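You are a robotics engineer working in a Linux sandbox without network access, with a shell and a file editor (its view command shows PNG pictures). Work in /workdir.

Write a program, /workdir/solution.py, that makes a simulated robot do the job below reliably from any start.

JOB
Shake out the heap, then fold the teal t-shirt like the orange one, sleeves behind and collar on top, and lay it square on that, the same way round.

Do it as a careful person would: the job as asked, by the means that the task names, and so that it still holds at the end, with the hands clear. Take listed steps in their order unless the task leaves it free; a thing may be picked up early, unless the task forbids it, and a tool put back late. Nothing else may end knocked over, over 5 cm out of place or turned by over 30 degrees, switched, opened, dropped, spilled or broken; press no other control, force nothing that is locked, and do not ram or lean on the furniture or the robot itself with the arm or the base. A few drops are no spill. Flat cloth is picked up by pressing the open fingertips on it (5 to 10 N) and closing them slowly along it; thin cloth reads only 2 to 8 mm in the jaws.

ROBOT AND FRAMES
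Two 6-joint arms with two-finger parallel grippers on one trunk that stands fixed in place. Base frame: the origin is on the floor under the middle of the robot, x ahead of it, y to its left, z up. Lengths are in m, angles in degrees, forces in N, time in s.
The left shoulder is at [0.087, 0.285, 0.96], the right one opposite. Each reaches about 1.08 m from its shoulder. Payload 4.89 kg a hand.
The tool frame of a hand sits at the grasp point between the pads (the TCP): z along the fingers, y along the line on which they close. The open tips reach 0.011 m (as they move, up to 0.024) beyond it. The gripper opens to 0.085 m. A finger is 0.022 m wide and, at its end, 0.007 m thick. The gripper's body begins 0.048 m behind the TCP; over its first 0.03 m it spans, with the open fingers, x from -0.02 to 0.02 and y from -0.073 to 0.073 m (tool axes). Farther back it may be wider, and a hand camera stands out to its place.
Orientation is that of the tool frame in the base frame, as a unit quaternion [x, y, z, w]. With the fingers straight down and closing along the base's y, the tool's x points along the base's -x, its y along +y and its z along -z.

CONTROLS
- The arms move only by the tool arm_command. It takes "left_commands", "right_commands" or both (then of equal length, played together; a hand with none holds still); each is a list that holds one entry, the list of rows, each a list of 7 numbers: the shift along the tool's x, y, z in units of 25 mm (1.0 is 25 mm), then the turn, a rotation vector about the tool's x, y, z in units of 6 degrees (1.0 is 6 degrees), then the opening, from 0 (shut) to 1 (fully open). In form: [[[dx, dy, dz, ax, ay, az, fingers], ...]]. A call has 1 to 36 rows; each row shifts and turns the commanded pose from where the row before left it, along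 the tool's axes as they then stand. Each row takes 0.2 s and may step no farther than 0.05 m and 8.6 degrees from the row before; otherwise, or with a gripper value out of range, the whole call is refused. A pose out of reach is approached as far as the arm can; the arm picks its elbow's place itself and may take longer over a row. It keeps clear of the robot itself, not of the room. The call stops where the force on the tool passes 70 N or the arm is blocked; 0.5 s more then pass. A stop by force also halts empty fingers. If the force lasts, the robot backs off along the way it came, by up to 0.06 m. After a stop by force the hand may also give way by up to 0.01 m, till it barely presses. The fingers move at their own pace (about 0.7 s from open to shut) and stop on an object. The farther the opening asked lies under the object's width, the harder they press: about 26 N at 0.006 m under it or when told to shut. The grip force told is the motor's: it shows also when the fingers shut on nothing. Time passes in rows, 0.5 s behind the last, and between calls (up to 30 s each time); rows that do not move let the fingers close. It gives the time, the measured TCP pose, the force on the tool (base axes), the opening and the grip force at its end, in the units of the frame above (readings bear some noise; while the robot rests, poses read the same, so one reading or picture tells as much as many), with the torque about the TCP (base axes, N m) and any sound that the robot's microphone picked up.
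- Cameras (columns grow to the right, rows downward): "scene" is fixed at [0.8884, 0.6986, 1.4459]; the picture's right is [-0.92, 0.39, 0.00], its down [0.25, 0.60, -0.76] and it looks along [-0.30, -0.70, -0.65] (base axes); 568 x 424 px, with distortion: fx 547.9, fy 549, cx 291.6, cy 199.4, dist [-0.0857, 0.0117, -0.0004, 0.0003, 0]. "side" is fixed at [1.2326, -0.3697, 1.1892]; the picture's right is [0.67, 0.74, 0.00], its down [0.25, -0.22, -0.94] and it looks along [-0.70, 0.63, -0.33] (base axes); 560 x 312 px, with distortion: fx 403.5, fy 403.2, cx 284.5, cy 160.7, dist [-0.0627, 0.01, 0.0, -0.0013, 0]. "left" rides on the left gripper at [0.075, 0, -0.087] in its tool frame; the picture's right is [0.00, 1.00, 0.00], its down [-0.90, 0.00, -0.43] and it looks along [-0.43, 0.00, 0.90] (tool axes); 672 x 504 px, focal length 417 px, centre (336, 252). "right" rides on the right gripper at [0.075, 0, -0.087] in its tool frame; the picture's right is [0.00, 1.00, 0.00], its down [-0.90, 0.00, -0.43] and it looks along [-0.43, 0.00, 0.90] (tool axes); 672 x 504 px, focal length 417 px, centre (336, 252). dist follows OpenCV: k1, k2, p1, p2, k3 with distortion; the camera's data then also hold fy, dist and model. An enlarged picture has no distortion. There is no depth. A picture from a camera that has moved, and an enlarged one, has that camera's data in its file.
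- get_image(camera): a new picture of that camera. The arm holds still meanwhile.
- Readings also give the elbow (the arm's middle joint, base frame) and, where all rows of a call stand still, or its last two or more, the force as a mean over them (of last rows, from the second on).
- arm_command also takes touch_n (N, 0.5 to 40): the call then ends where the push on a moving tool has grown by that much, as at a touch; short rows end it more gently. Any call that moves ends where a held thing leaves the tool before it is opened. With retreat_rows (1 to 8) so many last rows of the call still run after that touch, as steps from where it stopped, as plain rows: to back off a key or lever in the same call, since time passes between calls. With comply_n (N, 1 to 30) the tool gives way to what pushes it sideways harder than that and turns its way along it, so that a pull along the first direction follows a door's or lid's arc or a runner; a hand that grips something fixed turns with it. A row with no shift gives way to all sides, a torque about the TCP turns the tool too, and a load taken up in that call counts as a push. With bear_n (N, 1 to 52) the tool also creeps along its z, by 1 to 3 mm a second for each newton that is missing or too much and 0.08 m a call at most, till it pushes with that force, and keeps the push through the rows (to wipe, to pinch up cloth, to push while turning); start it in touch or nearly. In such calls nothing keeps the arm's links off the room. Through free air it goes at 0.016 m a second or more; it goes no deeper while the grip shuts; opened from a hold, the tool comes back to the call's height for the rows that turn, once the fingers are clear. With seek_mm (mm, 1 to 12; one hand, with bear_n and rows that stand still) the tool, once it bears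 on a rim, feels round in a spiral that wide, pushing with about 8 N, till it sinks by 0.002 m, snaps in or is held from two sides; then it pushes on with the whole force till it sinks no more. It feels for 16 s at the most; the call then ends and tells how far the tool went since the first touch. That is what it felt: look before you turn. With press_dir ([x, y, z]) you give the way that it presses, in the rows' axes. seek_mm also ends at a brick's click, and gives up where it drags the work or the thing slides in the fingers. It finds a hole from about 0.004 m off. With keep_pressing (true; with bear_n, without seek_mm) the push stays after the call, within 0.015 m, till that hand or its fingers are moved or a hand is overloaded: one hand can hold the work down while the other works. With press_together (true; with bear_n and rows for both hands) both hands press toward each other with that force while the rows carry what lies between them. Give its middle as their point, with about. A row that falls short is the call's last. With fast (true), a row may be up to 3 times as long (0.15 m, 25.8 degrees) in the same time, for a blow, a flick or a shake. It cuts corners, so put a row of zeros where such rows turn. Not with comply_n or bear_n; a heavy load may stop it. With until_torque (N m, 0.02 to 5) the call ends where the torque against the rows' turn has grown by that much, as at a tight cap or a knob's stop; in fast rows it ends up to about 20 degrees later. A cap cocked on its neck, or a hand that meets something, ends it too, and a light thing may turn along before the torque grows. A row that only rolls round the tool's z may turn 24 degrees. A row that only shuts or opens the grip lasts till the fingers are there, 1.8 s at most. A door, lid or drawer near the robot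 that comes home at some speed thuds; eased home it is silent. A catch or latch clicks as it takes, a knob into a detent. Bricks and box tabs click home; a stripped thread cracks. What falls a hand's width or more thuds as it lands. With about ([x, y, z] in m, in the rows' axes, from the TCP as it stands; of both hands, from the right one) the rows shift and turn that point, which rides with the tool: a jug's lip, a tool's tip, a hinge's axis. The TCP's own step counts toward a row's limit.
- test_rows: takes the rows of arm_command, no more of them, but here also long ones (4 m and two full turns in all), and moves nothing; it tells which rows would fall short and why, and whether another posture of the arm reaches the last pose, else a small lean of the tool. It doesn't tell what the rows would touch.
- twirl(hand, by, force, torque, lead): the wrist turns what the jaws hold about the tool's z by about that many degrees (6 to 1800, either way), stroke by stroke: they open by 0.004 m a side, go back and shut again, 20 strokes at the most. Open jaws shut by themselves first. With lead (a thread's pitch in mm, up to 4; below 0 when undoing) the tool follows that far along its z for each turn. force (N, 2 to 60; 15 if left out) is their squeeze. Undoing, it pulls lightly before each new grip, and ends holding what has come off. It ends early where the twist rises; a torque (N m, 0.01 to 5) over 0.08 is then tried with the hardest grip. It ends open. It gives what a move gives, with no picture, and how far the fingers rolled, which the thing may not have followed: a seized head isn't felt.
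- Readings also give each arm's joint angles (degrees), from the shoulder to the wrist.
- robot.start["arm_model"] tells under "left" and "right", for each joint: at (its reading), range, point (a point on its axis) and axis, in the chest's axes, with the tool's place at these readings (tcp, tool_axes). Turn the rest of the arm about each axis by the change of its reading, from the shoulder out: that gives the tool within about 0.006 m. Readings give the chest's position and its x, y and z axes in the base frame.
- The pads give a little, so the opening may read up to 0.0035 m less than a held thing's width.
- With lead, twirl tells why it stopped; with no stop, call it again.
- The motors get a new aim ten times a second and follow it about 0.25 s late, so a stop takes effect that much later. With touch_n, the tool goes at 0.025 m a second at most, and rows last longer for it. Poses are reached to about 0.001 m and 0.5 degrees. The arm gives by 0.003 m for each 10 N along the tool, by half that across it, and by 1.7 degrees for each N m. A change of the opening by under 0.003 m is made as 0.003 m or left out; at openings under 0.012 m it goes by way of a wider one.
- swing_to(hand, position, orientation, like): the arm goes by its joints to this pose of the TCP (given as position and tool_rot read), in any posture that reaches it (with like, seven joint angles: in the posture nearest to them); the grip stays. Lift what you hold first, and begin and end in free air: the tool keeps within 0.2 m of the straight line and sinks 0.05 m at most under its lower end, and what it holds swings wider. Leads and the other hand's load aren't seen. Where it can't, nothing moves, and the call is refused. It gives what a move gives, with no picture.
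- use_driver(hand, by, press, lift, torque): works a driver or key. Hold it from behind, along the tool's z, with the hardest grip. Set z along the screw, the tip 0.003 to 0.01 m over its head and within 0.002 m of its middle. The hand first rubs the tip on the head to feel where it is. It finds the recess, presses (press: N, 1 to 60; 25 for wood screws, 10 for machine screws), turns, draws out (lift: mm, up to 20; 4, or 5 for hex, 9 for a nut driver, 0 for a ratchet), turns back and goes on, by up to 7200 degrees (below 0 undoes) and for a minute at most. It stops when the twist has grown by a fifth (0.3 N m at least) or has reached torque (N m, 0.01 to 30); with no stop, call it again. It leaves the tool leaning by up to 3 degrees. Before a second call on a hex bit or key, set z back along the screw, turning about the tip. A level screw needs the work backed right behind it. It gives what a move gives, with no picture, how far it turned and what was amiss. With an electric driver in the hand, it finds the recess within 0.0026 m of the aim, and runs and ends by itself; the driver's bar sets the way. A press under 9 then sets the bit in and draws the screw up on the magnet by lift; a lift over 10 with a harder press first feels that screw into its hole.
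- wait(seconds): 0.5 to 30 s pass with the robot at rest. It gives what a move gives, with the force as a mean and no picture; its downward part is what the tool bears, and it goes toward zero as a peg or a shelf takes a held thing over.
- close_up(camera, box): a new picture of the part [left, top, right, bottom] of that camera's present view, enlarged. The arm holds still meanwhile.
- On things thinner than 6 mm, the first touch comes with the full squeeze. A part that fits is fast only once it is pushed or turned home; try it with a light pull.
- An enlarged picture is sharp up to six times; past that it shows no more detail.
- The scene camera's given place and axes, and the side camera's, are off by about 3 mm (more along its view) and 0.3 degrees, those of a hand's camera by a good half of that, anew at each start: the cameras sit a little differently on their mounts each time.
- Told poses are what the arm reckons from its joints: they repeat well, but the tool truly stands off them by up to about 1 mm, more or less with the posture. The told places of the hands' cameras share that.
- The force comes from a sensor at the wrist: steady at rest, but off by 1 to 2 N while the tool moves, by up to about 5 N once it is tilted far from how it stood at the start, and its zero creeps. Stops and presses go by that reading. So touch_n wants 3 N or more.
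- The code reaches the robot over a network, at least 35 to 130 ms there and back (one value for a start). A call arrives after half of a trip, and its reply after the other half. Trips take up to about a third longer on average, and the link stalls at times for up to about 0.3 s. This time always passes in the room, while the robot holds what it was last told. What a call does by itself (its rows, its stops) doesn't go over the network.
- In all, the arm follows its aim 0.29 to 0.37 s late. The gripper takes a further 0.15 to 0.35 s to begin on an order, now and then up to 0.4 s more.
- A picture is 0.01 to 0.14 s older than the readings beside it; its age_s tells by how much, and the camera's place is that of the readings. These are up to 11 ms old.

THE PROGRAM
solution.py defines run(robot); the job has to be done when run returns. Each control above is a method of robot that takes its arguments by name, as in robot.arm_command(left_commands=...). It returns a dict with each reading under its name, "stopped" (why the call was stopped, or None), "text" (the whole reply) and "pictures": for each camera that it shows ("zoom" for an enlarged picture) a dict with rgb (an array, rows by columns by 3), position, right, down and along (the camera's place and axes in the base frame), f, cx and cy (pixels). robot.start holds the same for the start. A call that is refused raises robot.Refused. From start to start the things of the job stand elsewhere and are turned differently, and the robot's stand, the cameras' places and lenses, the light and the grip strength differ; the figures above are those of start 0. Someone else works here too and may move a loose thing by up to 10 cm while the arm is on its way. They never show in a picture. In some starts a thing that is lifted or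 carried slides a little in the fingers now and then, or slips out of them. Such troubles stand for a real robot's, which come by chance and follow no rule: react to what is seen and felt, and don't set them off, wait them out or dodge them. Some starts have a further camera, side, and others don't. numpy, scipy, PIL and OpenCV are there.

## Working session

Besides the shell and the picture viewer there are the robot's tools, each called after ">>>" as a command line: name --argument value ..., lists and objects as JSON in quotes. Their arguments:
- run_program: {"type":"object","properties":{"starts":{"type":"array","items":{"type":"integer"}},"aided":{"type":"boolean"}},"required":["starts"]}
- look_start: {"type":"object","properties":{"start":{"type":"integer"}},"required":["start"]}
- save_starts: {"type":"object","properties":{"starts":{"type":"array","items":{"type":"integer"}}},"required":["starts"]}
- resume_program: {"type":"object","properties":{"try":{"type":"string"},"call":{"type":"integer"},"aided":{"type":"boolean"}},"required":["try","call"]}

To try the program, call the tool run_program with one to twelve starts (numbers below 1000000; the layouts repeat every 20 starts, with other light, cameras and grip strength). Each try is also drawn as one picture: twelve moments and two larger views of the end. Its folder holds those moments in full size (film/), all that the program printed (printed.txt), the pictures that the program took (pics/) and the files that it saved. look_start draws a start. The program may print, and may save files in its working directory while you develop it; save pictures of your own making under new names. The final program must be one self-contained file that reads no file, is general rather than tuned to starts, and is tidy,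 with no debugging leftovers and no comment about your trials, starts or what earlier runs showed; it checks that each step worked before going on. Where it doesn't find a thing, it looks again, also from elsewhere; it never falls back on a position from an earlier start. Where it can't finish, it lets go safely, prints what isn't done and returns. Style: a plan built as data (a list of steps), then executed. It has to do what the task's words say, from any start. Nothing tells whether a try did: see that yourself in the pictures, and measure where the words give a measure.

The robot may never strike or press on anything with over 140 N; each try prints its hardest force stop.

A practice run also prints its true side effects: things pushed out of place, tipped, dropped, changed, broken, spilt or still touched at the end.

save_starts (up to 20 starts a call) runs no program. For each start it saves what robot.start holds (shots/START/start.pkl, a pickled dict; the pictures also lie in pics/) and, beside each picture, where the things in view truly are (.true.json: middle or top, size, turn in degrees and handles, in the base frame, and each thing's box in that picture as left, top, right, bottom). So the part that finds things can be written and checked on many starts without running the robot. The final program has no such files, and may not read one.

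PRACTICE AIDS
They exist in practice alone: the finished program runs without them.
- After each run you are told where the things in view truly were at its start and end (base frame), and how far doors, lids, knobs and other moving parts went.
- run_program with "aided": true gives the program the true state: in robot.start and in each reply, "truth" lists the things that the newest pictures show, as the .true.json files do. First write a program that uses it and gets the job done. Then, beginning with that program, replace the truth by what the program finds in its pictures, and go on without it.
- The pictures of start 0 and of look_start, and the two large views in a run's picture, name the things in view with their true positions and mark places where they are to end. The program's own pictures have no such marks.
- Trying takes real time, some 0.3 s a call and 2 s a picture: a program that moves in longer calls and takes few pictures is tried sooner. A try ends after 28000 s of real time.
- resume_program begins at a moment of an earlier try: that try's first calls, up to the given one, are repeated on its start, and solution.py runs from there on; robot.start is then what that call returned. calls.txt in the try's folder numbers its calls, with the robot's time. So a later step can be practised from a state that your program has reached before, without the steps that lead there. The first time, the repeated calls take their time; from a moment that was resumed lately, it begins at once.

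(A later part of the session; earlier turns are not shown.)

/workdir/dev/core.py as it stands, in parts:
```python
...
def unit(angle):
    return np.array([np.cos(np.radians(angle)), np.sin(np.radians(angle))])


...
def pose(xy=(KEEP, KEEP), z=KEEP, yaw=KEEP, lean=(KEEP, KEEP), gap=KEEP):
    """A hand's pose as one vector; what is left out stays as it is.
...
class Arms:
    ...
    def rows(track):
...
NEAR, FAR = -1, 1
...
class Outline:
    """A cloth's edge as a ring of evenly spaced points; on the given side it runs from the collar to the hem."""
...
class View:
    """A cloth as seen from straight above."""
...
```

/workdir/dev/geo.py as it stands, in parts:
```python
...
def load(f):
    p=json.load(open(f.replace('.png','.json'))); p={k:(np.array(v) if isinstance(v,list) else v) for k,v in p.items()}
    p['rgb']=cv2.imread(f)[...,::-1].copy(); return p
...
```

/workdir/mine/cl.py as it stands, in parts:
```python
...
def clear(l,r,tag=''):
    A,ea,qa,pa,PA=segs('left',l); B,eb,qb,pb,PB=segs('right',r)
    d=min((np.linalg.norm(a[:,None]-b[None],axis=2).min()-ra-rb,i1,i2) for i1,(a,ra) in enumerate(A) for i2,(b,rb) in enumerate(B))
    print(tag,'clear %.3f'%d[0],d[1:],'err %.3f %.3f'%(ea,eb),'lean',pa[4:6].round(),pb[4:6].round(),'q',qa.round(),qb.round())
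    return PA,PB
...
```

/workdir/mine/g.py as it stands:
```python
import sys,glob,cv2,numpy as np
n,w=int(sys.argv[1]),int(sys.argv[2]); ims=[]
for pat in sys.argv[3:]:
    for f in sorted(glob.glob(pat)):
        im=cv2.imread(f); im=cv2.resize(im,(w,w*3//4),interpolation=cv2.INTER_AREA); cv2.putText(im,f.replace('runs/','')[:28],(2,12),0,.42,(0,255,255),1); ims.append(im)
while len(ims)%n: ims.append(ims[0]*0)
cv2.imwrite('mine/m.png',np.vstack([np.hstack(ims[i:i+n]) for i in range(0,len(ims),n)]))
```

View /workdir/mine/m.png

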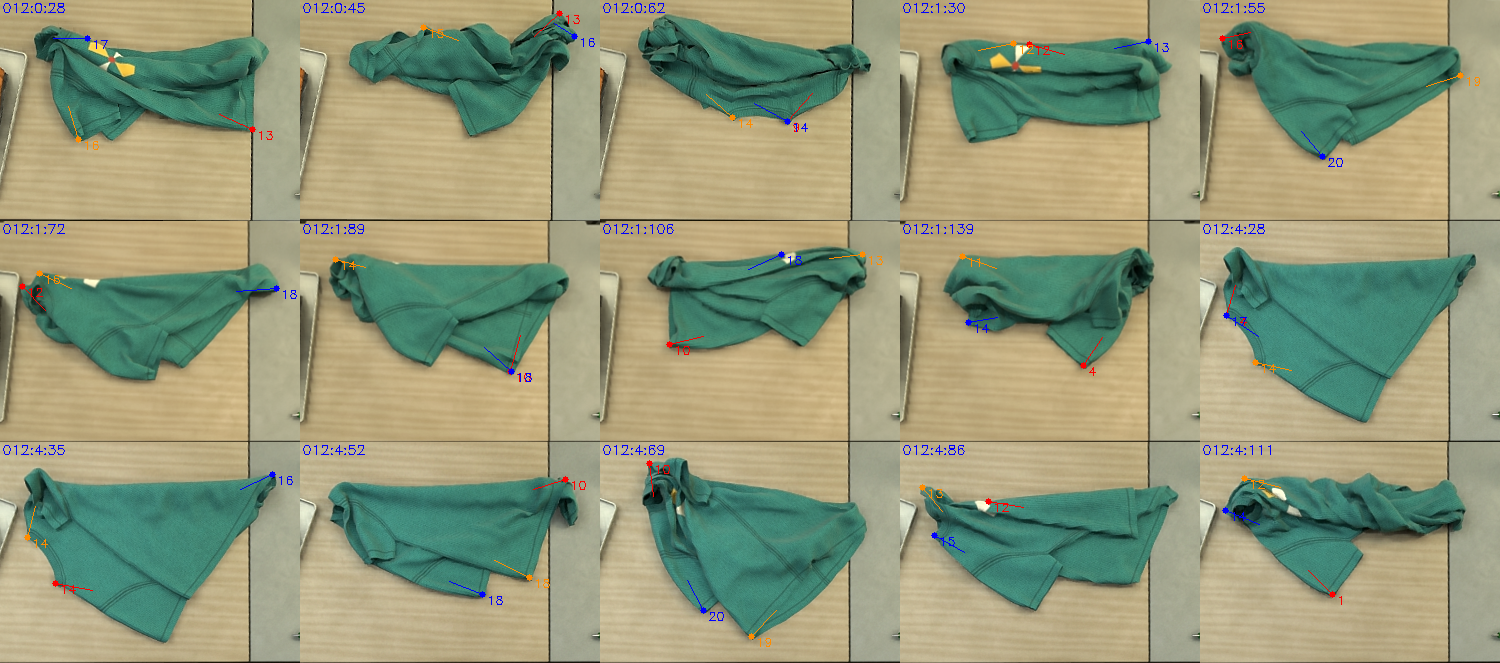

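```bash
cd /workdir; cat > mine/f7.py <<'E'
import sys,os,glob; sys.path.insert(0,'/workdir/dev')
import geo,numpy as np,cv2
G={'note':lambda *a:None}; exec(open('/workdir/dev/core.py').read(),G); globals().update({k:v for k,v in G.items() if k[0]!='_'})
for f in sys.argv[1:]:
    r,s,c=f.split(':'); p=geo.load(glob.glob(f'runs/{r}_start{s}/c{int(c):03d}*left.png')[0]); v=View(p,teal_pixels,.744)
    o=Outline(v.cloth,NEAR); b=o.bend; ex=np.nonzero(((b==ndimage.maximum_filter1d(b,11,mode='wrap'))&(b>25))|((b==ndimage.minimum_filter1d(b,11,mode='wrap'))&(b<-25)))[0]
    print(f,' '.join('%d@%d(%d,%d)'%(b[i],i*2,*o.points[i]*100) for i in ex))
E
python mine/f7.py 012:0:{28,45} 012:1:{30,55,106} 012:4:{28,52,86,111}
```

```text
012:0:28 -54@42(75,23) 69@68(74,21) -53@160(80,14) 93@382(76,-6) -34@504(88,-6) 55@556(92,-9) 41@594(94,-6) 143@898(91,22) -135@926(91,20) 112@950(90,20) -74@994(88,16) -60@1036(86,19) 104@1070(89,21) -123@1104(88,24) 105@1130(90,22) -70@1174(92,26) 72@1194(94,26) 39@1276(96,34) 54@1310(94,36) 59@1350(90,36) -76@1380(89,33) 65@1556(74,28)
012:0:45 26@70(77,2) -88@214(88,-5) 71@238(88,-7) 40@262(90,-9) -69@296(93,-9) 80@318(94,-10) -27@354(97,-8) 68@378(99,-7) -79@496(93,1) 36@568(97,7) -30@614(96,11) -36@660(95,16) 58@690(96,19) -53@720(94,21) 46@748(95,24) -31@796(93,28) 44@850(92,33) 46@882(89,34) 42@942(86,29) -46@982(87,25) -38@1106(83,14) 74@1196(75,10)
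012:1:30 30@78(75,21) -46@126(78,17) 77@388(79,-7) -56@470(87,-7) 85@498(88,-9) 44@566(93,-5) 58@806(93,18) 99@850(89,20) -111@902(88,15) 26@984(88,22) -73@1014(88,25) -61@1034(90,26) -57@1058(91,24) 112@1094(89,21) 97@1130(93,21) 51@1274(92,35) 32@1312(88,35) -44@1338(86,33) 52@1476(74,30)
012:1:55 59@0(70,19) -62@50(74,15) 49@78(73,13) 64@336(86,-8) 51@394(92,-6) -30@722(94,25) 51@886(94,39) -50@932(90,37) 60@954(88,38) -67@1000(87,34)
012:1:106 -55@126(80,9) 56@196(77,3) -29@326(87,-4) 55@370(89,-8) 31@398(91,-8) -25@416(93,-8) 70@436(95,-8) 57@572(95,4) -86@610(93,7) 81@632(95,7) -31@828(93,27) 37@848(94,28) 70@922(90,34) -74@974(88,30) 89@1092(77,29)
012:4:28 67@0(62,11) -31@92(70,7) 27@316(87,-7) 81@410(95,-10) -38@858(94,33) 51@894(96,36) 65@930(94,39) -41@960(92,38) 26@1000(88,39) 54@1054(83,38) 61@1170(73,32)
012:4:52 70@0(71,7) -75@50(76,5) 71@130(74,-1) -106@286(88,-7) 98@332(85,-10) 52@430(94,-9) 35@888(93,35) 59@920(91,38) -31@946(89,37) 69@974(86,37) -35@1002(85,35) 32@1086(78,30)
012:4:86 64@0(68,17) -64@80(75,12) 49@246(74,-3) -31@408(89,-9) 75@436(91,-11) 36@462(93,-9) -25@522(92,-3) 65@826(90,26) -87@848(88,26) 57@886(90,29) -46@924(90,33) 30@954(92,35) 111@998(92,39) 32@1054(87,38) -53@1086(85,36) 66@1110(83,37)
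012:4:111 72@0(71,17) 60@100(79,11) -88@136(82,13) -41@178(84,10) 28@216(84,7) -34@262(84,2) 37@298(83,0) -59@352(85,-5) 108@378(84,-7) 40@428(89,-8) 60@490(94,-5) -31@564(92,1) 56@662(95,10) -25@706(93,14) 28@752(94,18) -37@782(94,21) 46@920(94,35) 66@998(88,38) -30@1042(86,35)
```

```bash
cd /workdir; for s in 2 5 6 11 13 19 9 14; do echo $s $(ls runs/012_start$s | grep 'see_folded.look_left.png' | cut -c2-4); done; python mine/o2.py 012 'see_folded' 0.50 0.0016 2:1,2 5:1,2 6:1,2 11:1,2 13:1,2 19:1,2
```

```text
2 084 091 098 106
5 057 064 071 079
6 057 064 071 075
11 057 064 071 075
13 067 074 081 085
19 057 064 071 079
9 084 091 098
14 084 091 098
```

View /workdir/mine/m.png

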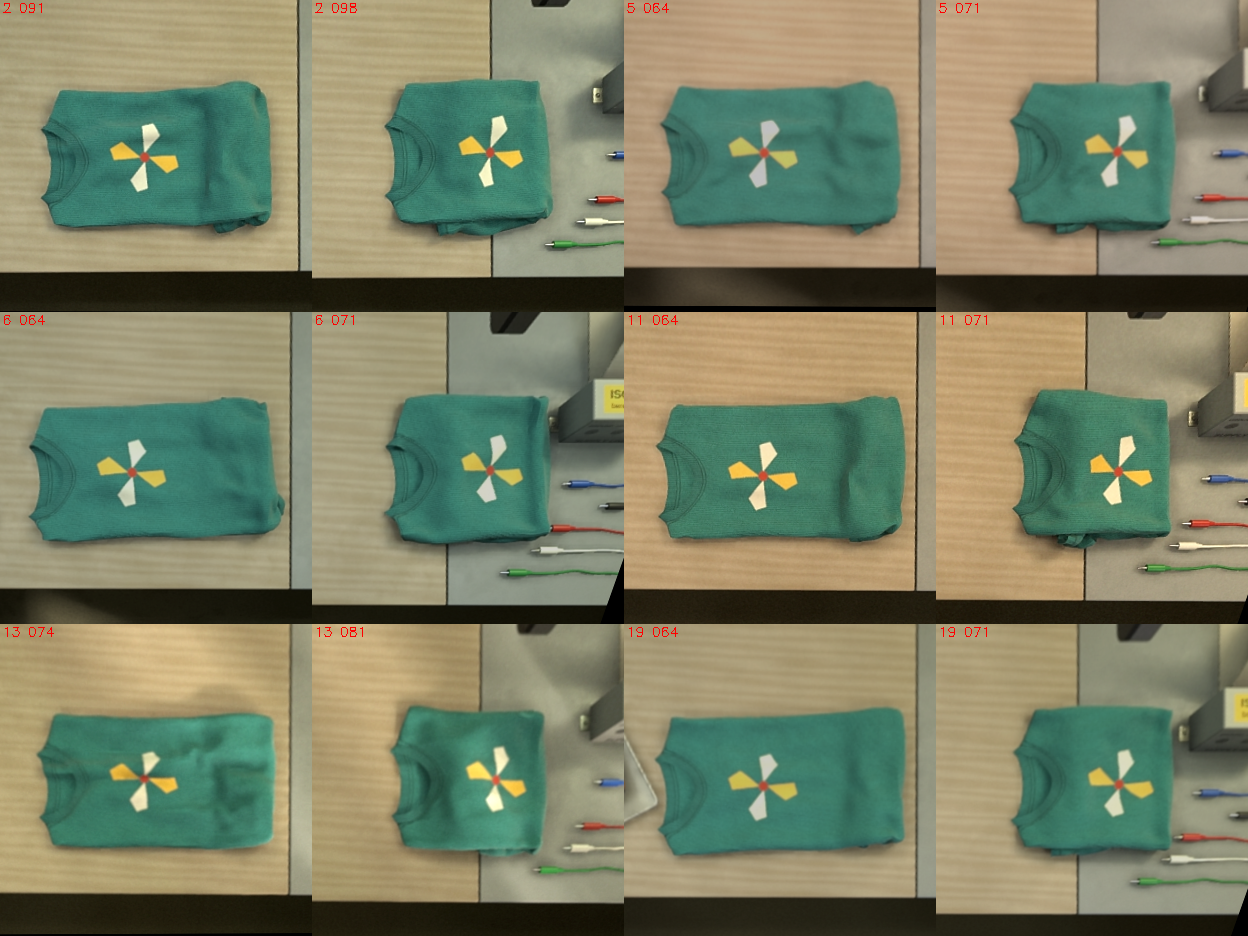

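```bash
cd /workdir; python mine/o2.py 012 'square_up.look' 0.36 0.0014 2:0 5:0 6:0 11:0 13:0 19:0; cp mine/m.png mine/m1.png; python - <<'E'
import cv2,glob,numpy as np
a=cv2.imread('mine/m1.png'); rows=[a]
ims=[]
for s in (5,11,6,13,19):
    f=sorted(glob.glob(f'runs/012_start{s}/c*side_view_left.png'))[0]; im=cv2.imread(f); ims.append(cv2.resize(im[60:420,120:560],(300,245),interpolation=cv2.INTER_AREA))
rows.append(np.hstack(ims))
W=max(r.shape[1] for r in rows); cv2.imwrite('mine/m.png',np.vstack([np.pad(r,((0,0),(0,W-r.shape[1]),(0,0))) for r in rows]))
E
```

```text
(no output)
```

View /workdir/mine/m.png

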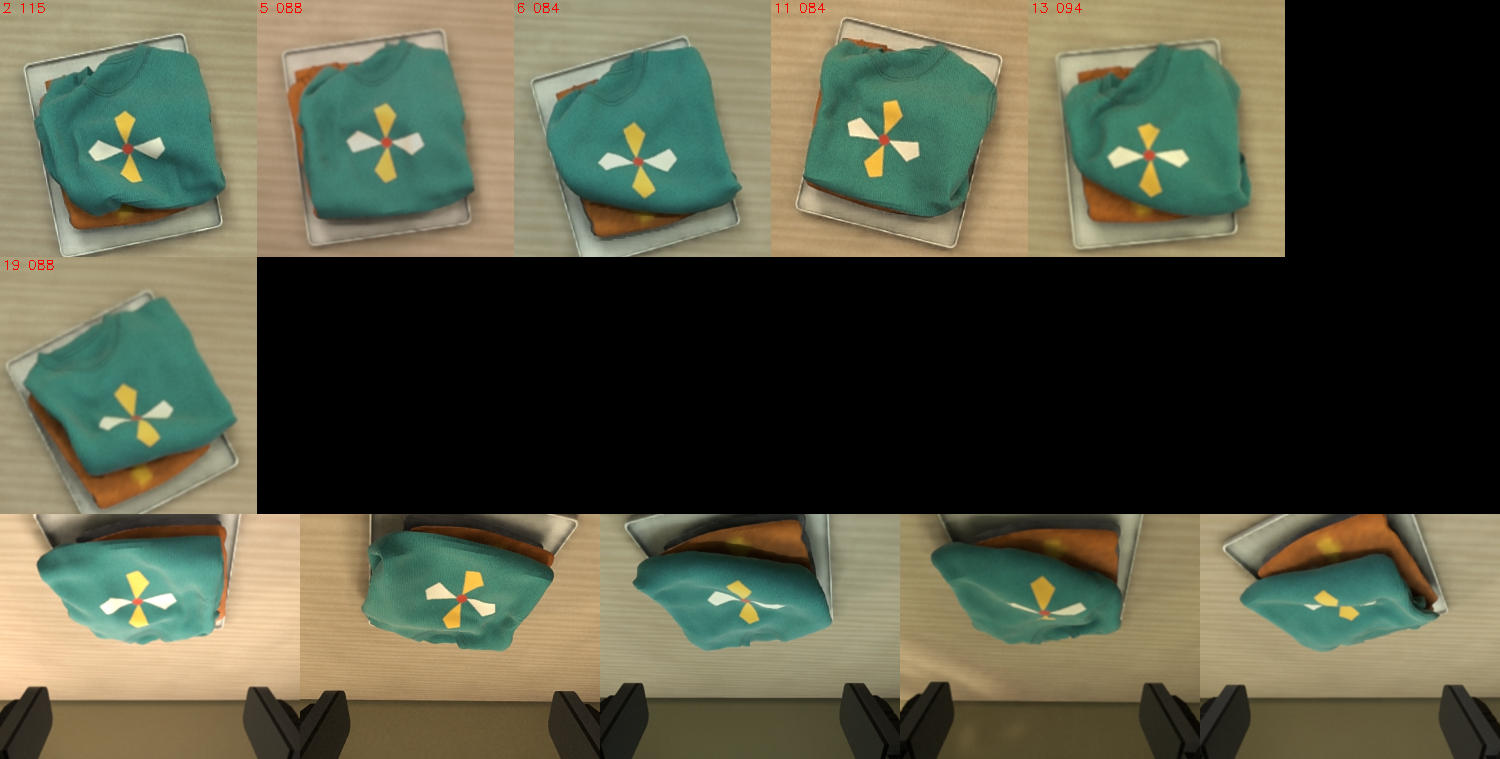

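```bash
cd /workdir; python - <<'E'
import json,glob,numpy as np
f=sorted(glob.glob('shots/0/pics/*scene*.true.json') or glob.glob('shots/0/**/*.true.json',recursive=True))[0]
d=json.load(open(f)); d=d if isinstance(d,list) else d.get('things',d)
for t in d: print(json.dumps(t)[:420])
for s in range(20):
    T={}
    for f in glob.glob(f'shots/{s}/**/*.true.json',recursive=True):
        d=json.load(open(f)); d=d if isinstance(d,list) else d.get('things',d)
        for t in d: T[t['name']]=t
    print(s,[(n[:8],t.get('middle') or t.get('top'),t.get('turn')or t.get('turn_deg')) for n,t in T.items() if any(k in n for k in('tray','orange','grey'))])
E
python mine/g.py 3 520 'runs/012_start[0156]/c002*png' runs/012_start19/c090*png runs/012_start19/c084*png
```

```text
{"name": "teal t-shirt", "centre": [0.781, 0.22, 0.775], "corners": [[0.683, 0.286, 0.75], [0.743, 0.135, 0.75], [0.89, 0.152, 0.744], [0.809, 0.32, 0.746]], "top_z": 0.868, "own_corners": [[0.862, 0.215, 0.742], [0.786, 0.197, 0.741], [0.764, 0.318, 0.741], [0.842, 0.147, 0.744]], "lies_open": 0.17, "neck": [0.69, 0.273, 0.741], "box": [157, 279, 316, 411]}
{"name": "green lead plug", "centre": [0.633, -0.169, 0.746], "size": [0.012, 0.012, 0.052], "yaw": -1.0, "tilt": 90, "foot_top_z": [0.739, 0.753], "box": [241, 170, 251, 185]}
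{"name": "white lead plug", "centre": [0.669, -0.219, 0.746], "size": [0.012, 0.012, 0.052], "yaw": -1.0, "tilt": 90, "foot_top_z": [0.739, 0.753], "box": [218, 160, 227, 175]}
{"name": "red lead plug", "centre": [0.705, -0.239, 0.746], "size": [0.012, 0.012, 0.052], "yaw": -1.0, "tilt": 90, "foot_top_z": [0.739, 0.753], "box": [199, 159, 208, 174]}
{"name": "folded orange t-shirt", "centre": [0.784, 0.542, 0.775], "size": [0.215, 0.244, 0.021], "yaw": -102.0, "tilt": 0, "foot_top_z": [0.765, 0.785]}
{"name": "blue lead plug", "centre": [0.777, -0.269, 0.746], "size": [0.012, 0.012, 0.052], "yaw": -1.0, "tilt": 90, "foot_top_z": [0.739, 0.753], "box": [163, 159, 171, 175]}
{"name": "black lead plug", "centre": [0.741, -0.329, 0.746], "size": [0.012, 0.012, 0.052], "yaw": -1.0, "tilt": 90, "foot_top_z": [0.739, 0.753], "box": [173, 142, 181, 155]}
{"name": "folded grey t-shirt", "centre": [0.788, 0.545, 0.754], "size": [0.215, 0.244, 0.021], "yaw": -103.0, "tilt": 0, "foot_top_z": [0.744, 0.765]}
{"name": "laundry tray", "centre": [0.788, 0.542, 0.746], "size": [0.25, 0.3, 0.012], "yaw": -102.0, "tilt": 0, "foot_top_z": [0.74, 0.752]}
0 [('folded o', None, None), ('folded g', None, None), ('laundry ', None, None)]
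1 [('folded o', None, None), ('folded g', None, None), ('laundry ', None, None)]
2 [('folded o', None, None), ('folded g', None, None), ('laundry ', None, None)]
3 [('folded o', None, None), ('folded g', None, None), ('laundry ', None, None)]
4 [('folded o', None, None), ('folded g', None, None), ('laundry ', None, None)]
5 [('folded o', None, None), ('folded g', None, None), ('laundry ', None, None)]
6 [('folded o', None, None), ('folded g', None, None)]
7 [('folded o', None, None), ('folded g', None, None), ('laundry ', None, None)]
8 [('folded o', None, None), ('folded g', None, None), ('laundry ', None, None)]
9 [('folded o', None, None), ('folded g', None, None), ('laundry ', None, None)]
10 []
11 [('folded o', None, None), ('folded g', None, None), ('laundry ', None, None)]
12 [('folded o', None, None), ('folded g', None, None), ('laundry ', None, None)]
13 [('folded o', None, None), ('folded g', None, None), ('laundry ', None, None)]
14 [('folded o', None, None), ('folded g', None, None), ('laundry ', None, None)]
15 [('folded o', None, None), ('folded g', None, None)]
16 [('folded o', None, None), ('folded g', None, None), ('laundry ', None, None)]
17 [('folded o', None, None), ('folded g', None, None), ('laundry ', None, None)]
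18 [('folded o', None, None), ('folded g', None, None), ('laundry ', None, None)]
19 [('folded o', None, None), ('folded g', None, None), ('laundry ', None, None)]
```

View /workdir/mine/m.png

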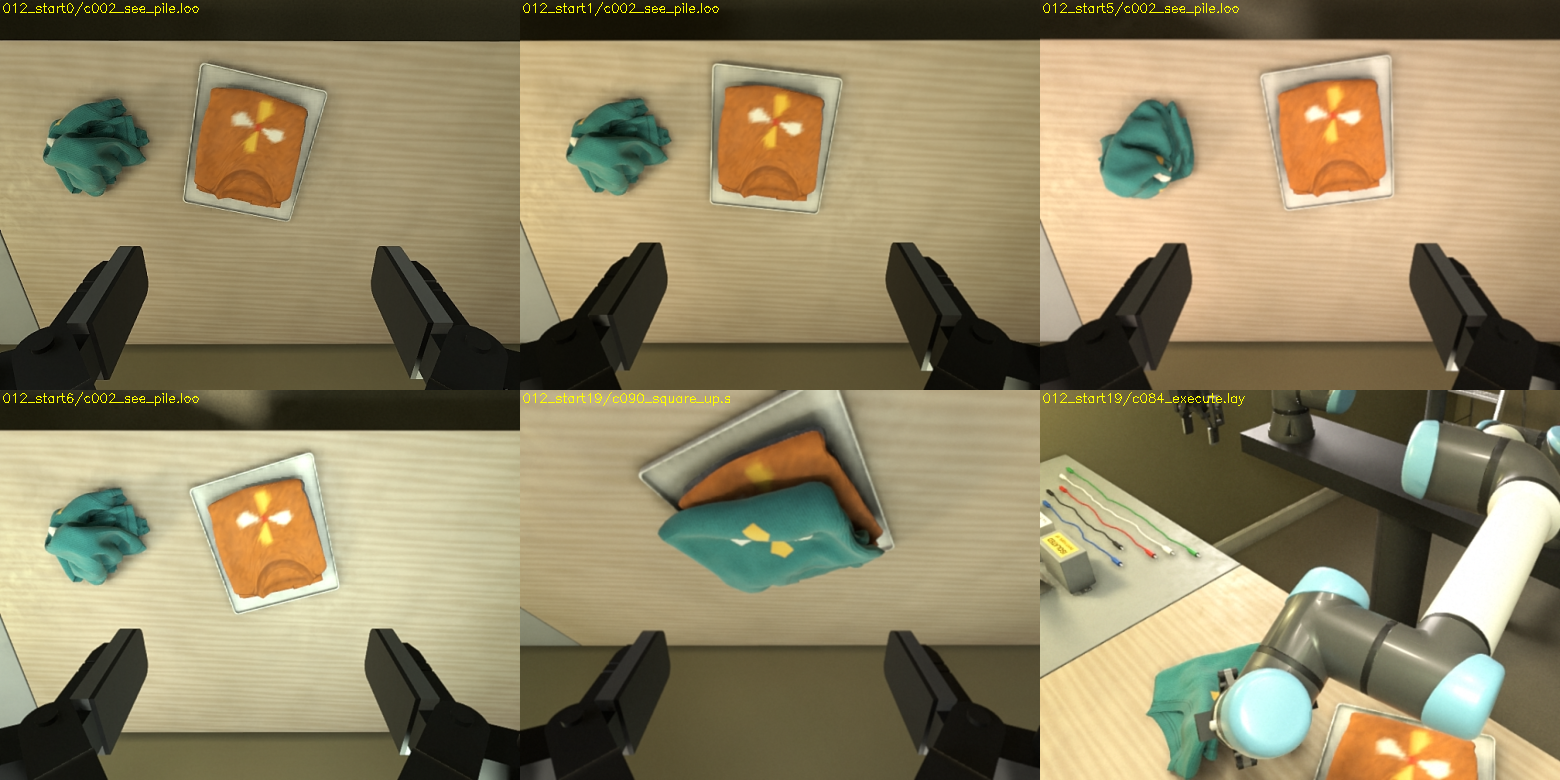

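```bash
cd /workdir; grep -n -A26 'def fold_in_half' dev/job_v4.py | cut -c1-170; cat dev/e7.py | head -24 | cut -c1-150; for s in 0 1 2 4 5 6 7 9 11 13 14 19 3 8 10 15; do ls runs/011_start$s/*half* runs/011_start$s/*pile* 2>/dev/null | grep png | sed 's/runs.//' | tr '\n' ' '; done; sed -n 36,52p runs/012_start7/log.txt | cut -c1-260
```

```text
VARS = {
 2:  ('side', .036, .05, 1, .018, .92, .02, .06),
 5:  ('end', .036, .05, 1, .018, .92, .014, .10),
 7:  ('side', .036, .05, 0, .018, .92, .014, .10),
 9:  ('end', .042, .042, 0, .018, .85, .02, .06),
 11: ('side', .036, .05, 1, .028, .92, .014, .08),
 13: ('end', .042, .05, 1, .028, .85, .02, .08),
 14: ('end', .03, .05, 0, .028, .92, .014, .06),
 19: ('side', .036, .05, 1, .018, .85, .02, .10),
 0:  ('end', .036, .042, 1, .018, .92, .02, .08),
 1:  ('side', .036, .05, 0, .018, .85, .02, .08),
 4:  ('side', .036, .05, 1, .028, .92, .02, .06),
 6:  ('end', .036, .05, 0, .018, .92, .02, .10)}
VAR = {}
def run(robot):
    k = layout(robot)
    VAR.update(zip(('flip', 'v', 'gap', 'brush', 'cuff', 'arc', 'hem_in', 'rise'), VARS[k]))
    note(k, VAR)
    robot = Spy(robot); robot.limit = 250
    for s in PLAN[-3:]: s.back_to = None
    try: execute(Job(robot), robot)
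    except TimeUp as e: note('TROUBLE', repr(e))
    except Exception: note(traceback.format_exc())
011_start0/c002_see_pile.look_left.png 011_start1/c002_see_pile.look_left.png 011_start2/c002_see_pile.look_left.png 011_start2/c078_see_pile.look_left.png 011_start4/c002_see_pile.look_left.png 011_start5/c002_see_pile.look_left.png 011_start6/c002_see_pile.look_left.png 011_start6/c077_see_pile.look_left.png 011_start7/c002_see_pile.look_left.png 011_start9/c002_see_pile.look_left.png 011_start9/c077_see_pile.look_left.png 011_start11/c002_see_pile.look_left.png 011_start13/c002_see_pile.look_left.png 011_start14/c002_see_pile.look_left.png 011_start14/c090_see_pile.look_left.png 011_start19/c002_see_pile.look_left.png 28 50.8/802 lift_line.carry | L 820,283,1261 o3.6 F0,-1,-1 | R 819,94,1223 o2.4 F0,0,0 
29 53.9/865 shake_and_lay.lift_line | L 820,282,1261 o3.6 F0,-1,-1 | R 820,42,1223 o2.4 F0,-1,0 stopped in row 13 (right hand): the force on the tool changed by as much as was asked; the commanded pose now lies on the row's line, as far along as 
30 56.1/913 shake_and_lay.lift_line | L 820,282,1260 o3.6 F0,-2,-1 | R 820,3,1222 o2.4 F0,1,0 
    span 0.188 0.279
31 58.7/968 shake_and_lay.carry | L 859,282,1266 o3.6 F0,-1,0 | R 859,11,1222 o2.4 F0,0,0 
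32 64.5/1060 shake_and_lay.carry | L 542,284,783 o3.2 F1,0,-1 | R 585,11,776 o2.4 F0,0,0 
33 66.5/1091 shake_and_lay.let_go | L 517,283,861 o30.4 F0,1,-2 | R 559,10,855 o30.4 F0,-1,0 
34 68.7/1098 see_sleeve.look | L 654,159,1318 o85.2 F0,-1,0 | R 549,-200,1000 o85.2 F0,0,0 
35 see_sleeve.look PIC left [[[0.826, 0.05, 0.748], [0.575, 0.005, 0.741], [0.607, 0.274, 0.741], [1.0, 0.227, 0.742]], [0.742, 0.347, 0.742], 0.787, 0.61]
    fit ([0.743, 0.356], -94, 1) 1.0 area 0.108 print 0
    flat 9.0 [0.309 0.079 0.097]
36 71.5/1107 pinch.come_down | L 861,291,766 o34.0 F-1,0,8 | R 613,307,770 o33.6 F0,-1,0 
37 80.9/1289 shake_by_shoulders.pinch | L 863,291,767 o7.2 F-2,0,7 | R 621,307,768 o7.6 F-2,-2,8 
38 83.3/1345 shake_by_shoulders.carry | L 853,164,1143 o2.8 F-1,1,-1 | R 601,178,1105 o3.2 F1,-1,0 
    short 0.165 would meet the other arm; short by 0.039 m and 4.0 degrees) / left joints allow a turn about the tool's z of: [180.0, -160.0] / right joints allow a turn about the tool's z of: [140.0, -200.0] / chest position: [0.0, -0.0, 0.96] / chest axes: [
TROUBLE Trouble('a hand did not get where it was sent')
39 85.3/1378 come_clear.let_go | L 836,164,1226 o85.2 F0,1,-2 | R 602,178,1105 o3.2 F0,-1,0 
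```

```bash
cd /workdir; cat mine/cl.py; cat mine/t8.py; cat dev/brief.py; for s in 0 2 9 13 14; do grep -h 'shake_by_shoulders.\(pinch\|carry\)' runs/012_start$s/log.txt | head -2 | cut -c1-120; done; grep -h '"teal' -A0 shots/2/pics/*scene*.true.json | head -3 | cut -c1-400
```

```text
import sys; sys.path.insert(0,'/workdir/dev')
import numpy as np, kin
G={'note':lambda *a:None}; exec(open('/workdir/dev/core.py').read(),G); globals().update({k:v for k,v in G.items() if k[0]!='_'})
def segs(h,p6):
    p6=leaned_to_reach(h,p6); p=p6[:3]; R=axes_of(p6)
    q0=np.array(kin.M[h]['at'])[kin.IDX]
    for part in (0.33,0.66,1):
        pp=p6.copy(); pp[3:6]*=part; q0,e=kin.ik(h,p,axes_of(pp),q0)
    q=q0; P=kin.fk(h,q,True)[1]
    L=[(P[2],P[3],.045),(P[3],P[4],.05),(P[4],P[5]+(P[5]-p)/np.linalg.norm(P[5]-p)*.1,.048),(p-R[:,2]*.085,p-R[:,2]*.28,.045),(p+R@[0,-.03,-.05],p+R@[0,.03,-.05],.025),(p+R@[.075,0,-.087],p+R@[.06,0,-.1],.028),(p,p-R[:,2]*.05,.015),(P[1],P[2],.065)]
    return [(np.linspace(a,b,12),r) for a,b,r in L],e,q,p6,P
def clear(l,r,tag=''):
    A,ea,qa,pa,PA=segs('left',l); B,eb,qb,pb,PB=segs('right',r)
    d=min((np.linalg.norm(a[:,None]-b[None],axis=2).min()-ra-rb,i1,i2) for i1,(a,ra) in enumerate(A) for i2,(b,rb) in enumerate(B))
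    print(tag,'clear %.3f'%d[0],d[1:],'err %.3f %.3f'%(ea,eb),'lean',pa[4:6].round(),pb[4:6].round(),'q',qa.round(),qb.round())
    return PA,PB
if __name__=='__main__':
    P=lambda x,y,z,yaw,lx,ly: pose((x,y),z,yaw,(lx,ly),0.03)
    clear(P(.80,.29,.77,-90,-42,0),P(.60,.29,.77,90,45,0),'blocked?')
    clear(P(.78,-.09,.77,0,0,0),P(.63,-.09,.77,0,35,0),'ok v4 start')
    clear(P(.78,.32,.78,0,0,-30),P(.63,.32,.78,0,35,0),'ok v4 end')
    PA,PB=clear(P(.687,.112,.77,0,35,0),P(.833,.117,.77,180,0,0),'ok v3'); print(np.round(PB,3))
    for y in (.14,0,-.14):
        for ll,rl in (((35,0),(18,0)),((35,0),(0,0)),((50,0),(0,0)),((35,-15),(0,0)),((35,0),(0,15)),((35,-10),(0,10))):
            clear(P(.69,y,.77,0,*ll),P(.86,y,.77,180,*rl),'A %s %s %s'%(y,ll,rl))
        for ll,rl in (((0,0),(35,0)),((20,0),(35,0)),((20,0),(45,0)),((15,-15),(35,15))):
            clear(P(.86,y,.77,0,*ll),P(.69,y,.77,0,*rl),'B %s %s %s'%(y,ll,rl))
import sys,os,glob; sys.path.insert(0,'/workdir/dev'); os.makedirs('/tmp/t',exist_ok=True); os.chdir('/tmp/t')
import stub,geo,numpy as np,cv2,traceback
G={}; exec(open('/workdir/solution.py').read(),G); G['_log']=sys.stdout
k=int(sys.argv[1])
L=lambda r,s,c: geo.load(glob.glob(f'/workdir/runs/{r}_start{s}/c{c:03d}*left.png')[0])
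tips=iter([[.76,.05,1.2]]*2+[[.72,.18,1.0]]*2+[[.76,.05,.97]]*2+[[.72,.18,1.0]]*90)
G['lowest_tip']=lambda p,h: np.array(next(tips))
def synth(x,y,src,a=0,l=.244,w=.21,z=.752):
    p=dict(src); im=np.full_like(p['rgb'],150); c,s=np.cos(np.radians(a)),np.sin(np.radians(a))
    def fill(P,col):
        P=np.array(P)@np.array([[c,s],[-s,c]])+[x,y]; cv2.fillPoly(im,[np.round(geo.project(p,np.c_[P,np.full(len(P),z)])[0]).astype(np.int32)],col)
    fill([[-l/2,-w/2],[l/2,-w/2],[l/2,w/2],[-l/2,w/2]],(40,120,105)); m=l/2-.165; fill([[m-.03,-.03],[m+.03,-.03],[m+.03,.03],[m-.03,.03]],(230,230,220))
    p['rgb']=im; return p
pile=geo.load(glob.glob(f'/workdir/runs/0[01][0167]_start{k}/c002*left.png')[0]); ov=L('010',14,67)
hands=G['VARS'][k][5]
opening=[L('011',2,4),L('011',2,25),L('011',2,35),L('011',2,45)]
if '-h' in sys.argv: opening=[L('011',2,4),L('011',0,25),L('011',0,25),L('011',13,25),L('011',13,35),L('011',2,35),L('011',2,45)]
seq=iter([pile,*opening,L('010',2,56),synth(.775,.13,ov,90,.48),synth(.775,.18,ov,90,.38),synth(.775,-.025,ov,90),pile,synth(.77,.1,ov) if hands else synth(.775,-.025,ov,90)]+[synth(.79,.6,pile,5,z=.797)]*5)
def pics(c,s):
    if c=='left' and s.r['left_position'][2]>1.3 and abs(s.r['left_position'][0]-.655)<.01: return next(seq)
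    return pile
S=stub.Stub(pics,k); _a=S.arm_command
def a(**kw):
    o=_a(**kw)
    if '-q' in sys.argv: print('     q',S.q['left'].round(),S.q['right'].round())
    return o
S.arm_command=a
G['run'](S)
import sys,re
for s in sys.argv[2:]:
    out=[]; t=''
    for l in open(f'runs/{sys.argv[1]}_start{s}/log.txt'):
        if not l.strip(): continue
        m=re.match(r'(\d+) ([\d.]+)/(\d+) (\S+)',l)
        if m:
            t=f'#{m[1]}@{float(m[2]):.0f}'; last=m[3]
            if m[4].endswith(('pinch','scoop','sweep')):
                o=re.findall(r' o([\d.]+)',l)
                if min(map(float,o))<15: out.append('p'+'/'.join(x if float(x)<15 else '-' for x in o))
        elif l.startswith('TROUBLE'): out.append(f'\n   !{t} '+l[8:75].strip())
        elif l.startswith('    length'): out.append('L'+l.split()[1])
        elif l.startswith('    span'): out.append('s%d'%(1000*float(l.split()[2])))
        elif l.split()[0]=='short': out.append('SHORT'+t+':'+l.split()[1])
        elif l.split()[0] in('flat','folds'): out.append(l.strip().split(' Lie')[0])
        elif l.startswith('    fit'):
            w=l.split(); f='f%s(a%s%s)'%(w[-5],w[-3][1:],'U' if int(w[-1])>250 else '')
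            if not out or out[-1]!=f: out.append(f)
        elif l.split()[0] in('box','result'): out.append('\n   '+t+' '+l.strip().split(' Box')[0])
    print('==',s,' '.join(out),t,last)
96 226.1/3339 shake_by_shoulders.pinch | L 844,272,768 o4.8 F-2,1,6 | R 602,291,768 o5.2 F-2,2,7 
97 228.8/3379 shake_by_shoulders.carry | L 850,122,1257 o2.4 F-2,1,0 | R 608,118,1257 o3.2 F1,3,1 
45 100.5/1553 shake_by_shoulders.pinch | L 843,258,767 o3.2 F-3,0,8 | R 606,287,767 o2.3 F0,1,9 
46 103.2/1604 shake_by_shoulders.carry | L 851,116,1254 o2.8 F-2,0,0 | R 606,118,1253 o2.3 F4,-1,-6 
45 109.0/1745 shake_by_shoulders.pinch | L 846,268,766 o6.5 F-2,1,6 | R 606,296,769 o2.5 F-1,0,7 
46 111.7/1798 shake_by_shoulders.carry | L 853,119,1256 o3.6 F0,-1,0 | R 604,121,1256 o2.5 F2,-2,1 
37 80.4/1626 shake_by_shoulders.pinch | L 874,250,765 o5.6 F-3,1,7 | R 631,298,768 o4.8 F-2,0,8 
38 83.3/1688 shake_by_shoulders.carry | L 849,118,1256 o2.8 F-1,0,-2 | R 605,118,1255 o2.8 F-1,-2,-1 
45 111.2/1648 shake_by_shoulders.pinch | L 851,275,766 o5.3 F-3,-1,7 | R 602,305,768 o3.2 F-2,0,7 
46 114.8/1714 shake_by_shoulders.carry | L 851,118,1256 o2.8 F-2,0,0 | R 606,121,1256 o2.8 F0,2,0 
{"time_s": 0.0, "things": [{"name": "teal t-shirt", "centre": [0.799, 0.24, 0.775], "corners": [[0.69, 0.308, 0.744], [0.771, 0.14, 0.746], [0.896, 0.174, 0.75], [0.837, 0.325, 0.75]], "top_z": 0.868, "own_corners": [[0.718, 0.245, 0.742], [0.794, 0.263, 0.741], [0.816, 0.142, 0.741], [0.738, 0.313, 0.744]], "lies_open": 0.17, "neck": [0.89, 0.187, 0.741], "box": [210, 239, 355, 352]}, {"name": "g
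```

```bash
cd /workdir; cat > mine/cl2.py <<'E'
from cl import *
P=lambda x,y,z,yaw,lx,ly: pose((x,y),z,yaw,(lx,ly),0.03)
print('shoulder lift as it is')
for t in (0,.3,.5,.7,.85,1):
    y=.28-.16*t; z=.86+.4*t; l=35*t
    clear(P(.85,y,z,0,l,0),P(.6,y,z,0,35+1.15*l,0),'t%.2f'%t)
print('with the left leaning to the right, the right to the left')
for t in (0,.3,.5,.7,.85,1):
    y=.28-.16*t; z=.86+.4*t; l=35*t
    clear(P(.85,y,z,0,l,-15*min(1,2*t)),P(.6,y,z,0,35+1.15*l,15*min(1,2*t)),'t%.2f'%t)
print('sled')
for a,pile in ((-5,(.78,.24)),(20,(.76,.225))):
  for vl in (.05,.08):
    pile=np.array(pile); A,Lf=unit(a),unit(a+90)
    for back,z,ll in ((.27,.768,-25),(.14,.84,-15),(0,.815,-10)):
        l=pile+(.122-vl)*A+(.07-back)*Lf; r=pile-.10*A+(.07-back)*Lf
        clear(P(*l,z,a,*(ll*Lf)),P(*r,z,a,*(38*A+ll*Lf*(back>.2))),'a%d v%.2f b%.2f'%(a,vl,back))
E
cd mine && python cl2.py | cut -c1-175
```

```text
shoulder lift as it is
t0.00 clear 0.075 (7, 3) err 0.000 0.000 lean [0. 0.] [35.  0.] q [  0.  49.  61. 110.  90.   0.] [ 51.  56.  60. 141. 116.  45.]
t0.30 clear 0.078 (7, 3) err 0.000 0.000 lean [10.  0.] [47.  0.] q [  4.  41.  62. 113.  91.   4.] [ 51.  45.  71. 151. 124.  40.]
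t0.50 clear 0.088 (7, 3) err 0.000 0.000 lean [18.  0.] [55.  0.] q [  7.  37.  59. 113.  92.   6.] [ 50.  38.  76. 157. 129.  35.]
t0.70 clear 0.101 (1, 3) err 0.000 0.000 lean [24.  0.] [63.  0.] q [ 10.  34.  55. 113.  94.   9.] [ 50.  33.  79. 164. 133.  28.]
t0.85 clear 0.086 (1, 3) err 0.000 0.000 lean [30.  0.] [69.  0.] q [ 12.  34.  49. 112.  96.  10.] [ 49.  30.  79. 169. 135.  22.]
t1.00 clear 0.071 (1, 3) err 0.000 0.000 lean [35.  0.] [75.  0.] q [ 14.  34.  42. 111.  98.  12.] [ 48.  27.  79. 175. 136.  16.]
with the left leaning to the right, the right to the left
t0.00 clear 0.075 (7, 3) err 0.000 0.000 lean [0. 0.] [35.  0.] q [  0.  49.  61. 110.  90.   0.] [ 51.  56.  60. 141. 116.  45.]
t0.30 clear 0.121 (7, 3) err 0.000 0.000 lean [10. -9.] [47.  9.] q [  1.  39.  64. 114.  81.   2.] [ 49.  43.  77. 161. 117.  38.]
t0.50 clear 0.121 (5, 6) err 0.000 0.000 lean [ 18. -15.] [55. 15.] q [  2.  34.  64. 117.  76.   4.] [ 47.  36.  84. 172. 116.  34.]
t0.70 clear 0.110 (1, 4) err 0.000 0.000 lean [ 24. -15.] [63. 15.] q [  5.  32.  60. 118.  77.   8.] [ 46.  30.  86. 177. 120.  29.]
t0.85 clear 0.093 (1, 4) err 0.000 0.000 lean [ 30. -15.] [69. 15.] q [  7.  31.  56. 118.  79.  10.] [ 46.  27.  86. 180. 121.  24.]
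t1.00 clear 0.076 (1, 4) err 0.000 0.000 lean [ 35. -15.] [75. 15.] q [  9.  31.  50. 118.  81.  12.] [ 45.  24.  86. 184. 122.  20.]
sled
a-5 v0.05 b0.27 clear 0.076 (5, 3) err 0.000 0.000 lean [ -2. -25.] [ 36. -28.] q [ 11.  62.  56. 120.  65.   6.] [ 41.  56.  78. 146. 134.  41.]
a-5 v0.05 b0.14 clear 0.079 (5, 3) err 0.000 0.000 lean [ -1. -15.] [38. -3.] q [  4.  53.  59. 111.  75.  -1.] [ 43.  55.  70. 152. 117.  41.]
a-5 v0.05 b0.00 clear 0.076 (0, 3) err 0.000 0.000 lean [ -1. -10.] [38. -3.] q [ -4.  52.  62. 113.  80.  -9.] [ 49.  75.  30. 130. 120.  47.]
a-5 v0.08 b0.27 clear 0.046 (5, 3) err 0.000 0.000 lean [ -2. -25.] [ 36. -28.] q [ 11.  58.  64. 124.  65.   6.] [ 41.  56.  78. 146. 134.  41.]
a-5 v0.08 b0.14 clear 0.050 (5, 3) err 0.000 0.000 lean [ -1. -15.] [38. -3.] q [  4.  49.  67. 115.  75.  -1.] [ 43.  55.  70. 152. 117.  41.]
a-5 v0.08 b0.00 clear 0.049 (5, 3) err 0.000 0.000 lean [ -1. -10.] [38. -3.] q [ -5.  48.  70. 117.  80. -10.] [ 49.  75.  30. 130. 120.  47.]
a20 v0.05 b0.27 clear 0.076 (5, 3) err 0.000 0.000 lean [  9. -23.] [ 44. -10.] q [  9.  65.  52. 129.  68.  31.] [ 31.  57.  86. 179. 120.   1.]
a20 v0.05 b0.14 clear 0.079 (5, 3) err 0.000 0.000 lean [  5. -14.] [36. 13.] q [  3.  50.  66. 122.  76.  24.] [ 34.  49.  85. 171.  99.  11.]
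a20 v0.05 b0.00 clear 0.078 (5, 3) err 0.000 0.000 lean [ 3. -9.] [36. 13.] q [ -5.  44.  80. 126.  80.  15.] [ 45.  58.  69. 163. 105.  20.]
a20 v0.08 b0.27 clear 0.046 (5, 3) err 0.000 0.000 lean [  9. -23.] [ 44. -10.] q [ 10.  61.  59. 134.  69.  33.] [ 31.  57.  86. 179. 120.   1.]
a20 v0.08 b0.14 clear 0.050 (5, 3) err 0.000 0.000 lean [  5. -14.] [36. 13.] q [  4.  47.  72. 125.  76.  25.] [ 34.  49.  85. 171.  99.  11.]
a20 v0.08 b0.00 clear 0.049 (5, 3) err 0.000 0.000 lean [ 3. -9.] [36. 13.] q [ -5.  41.  86. 129.  80.  15.] [ 45.  58.  69. 163. 105.  20.]
```

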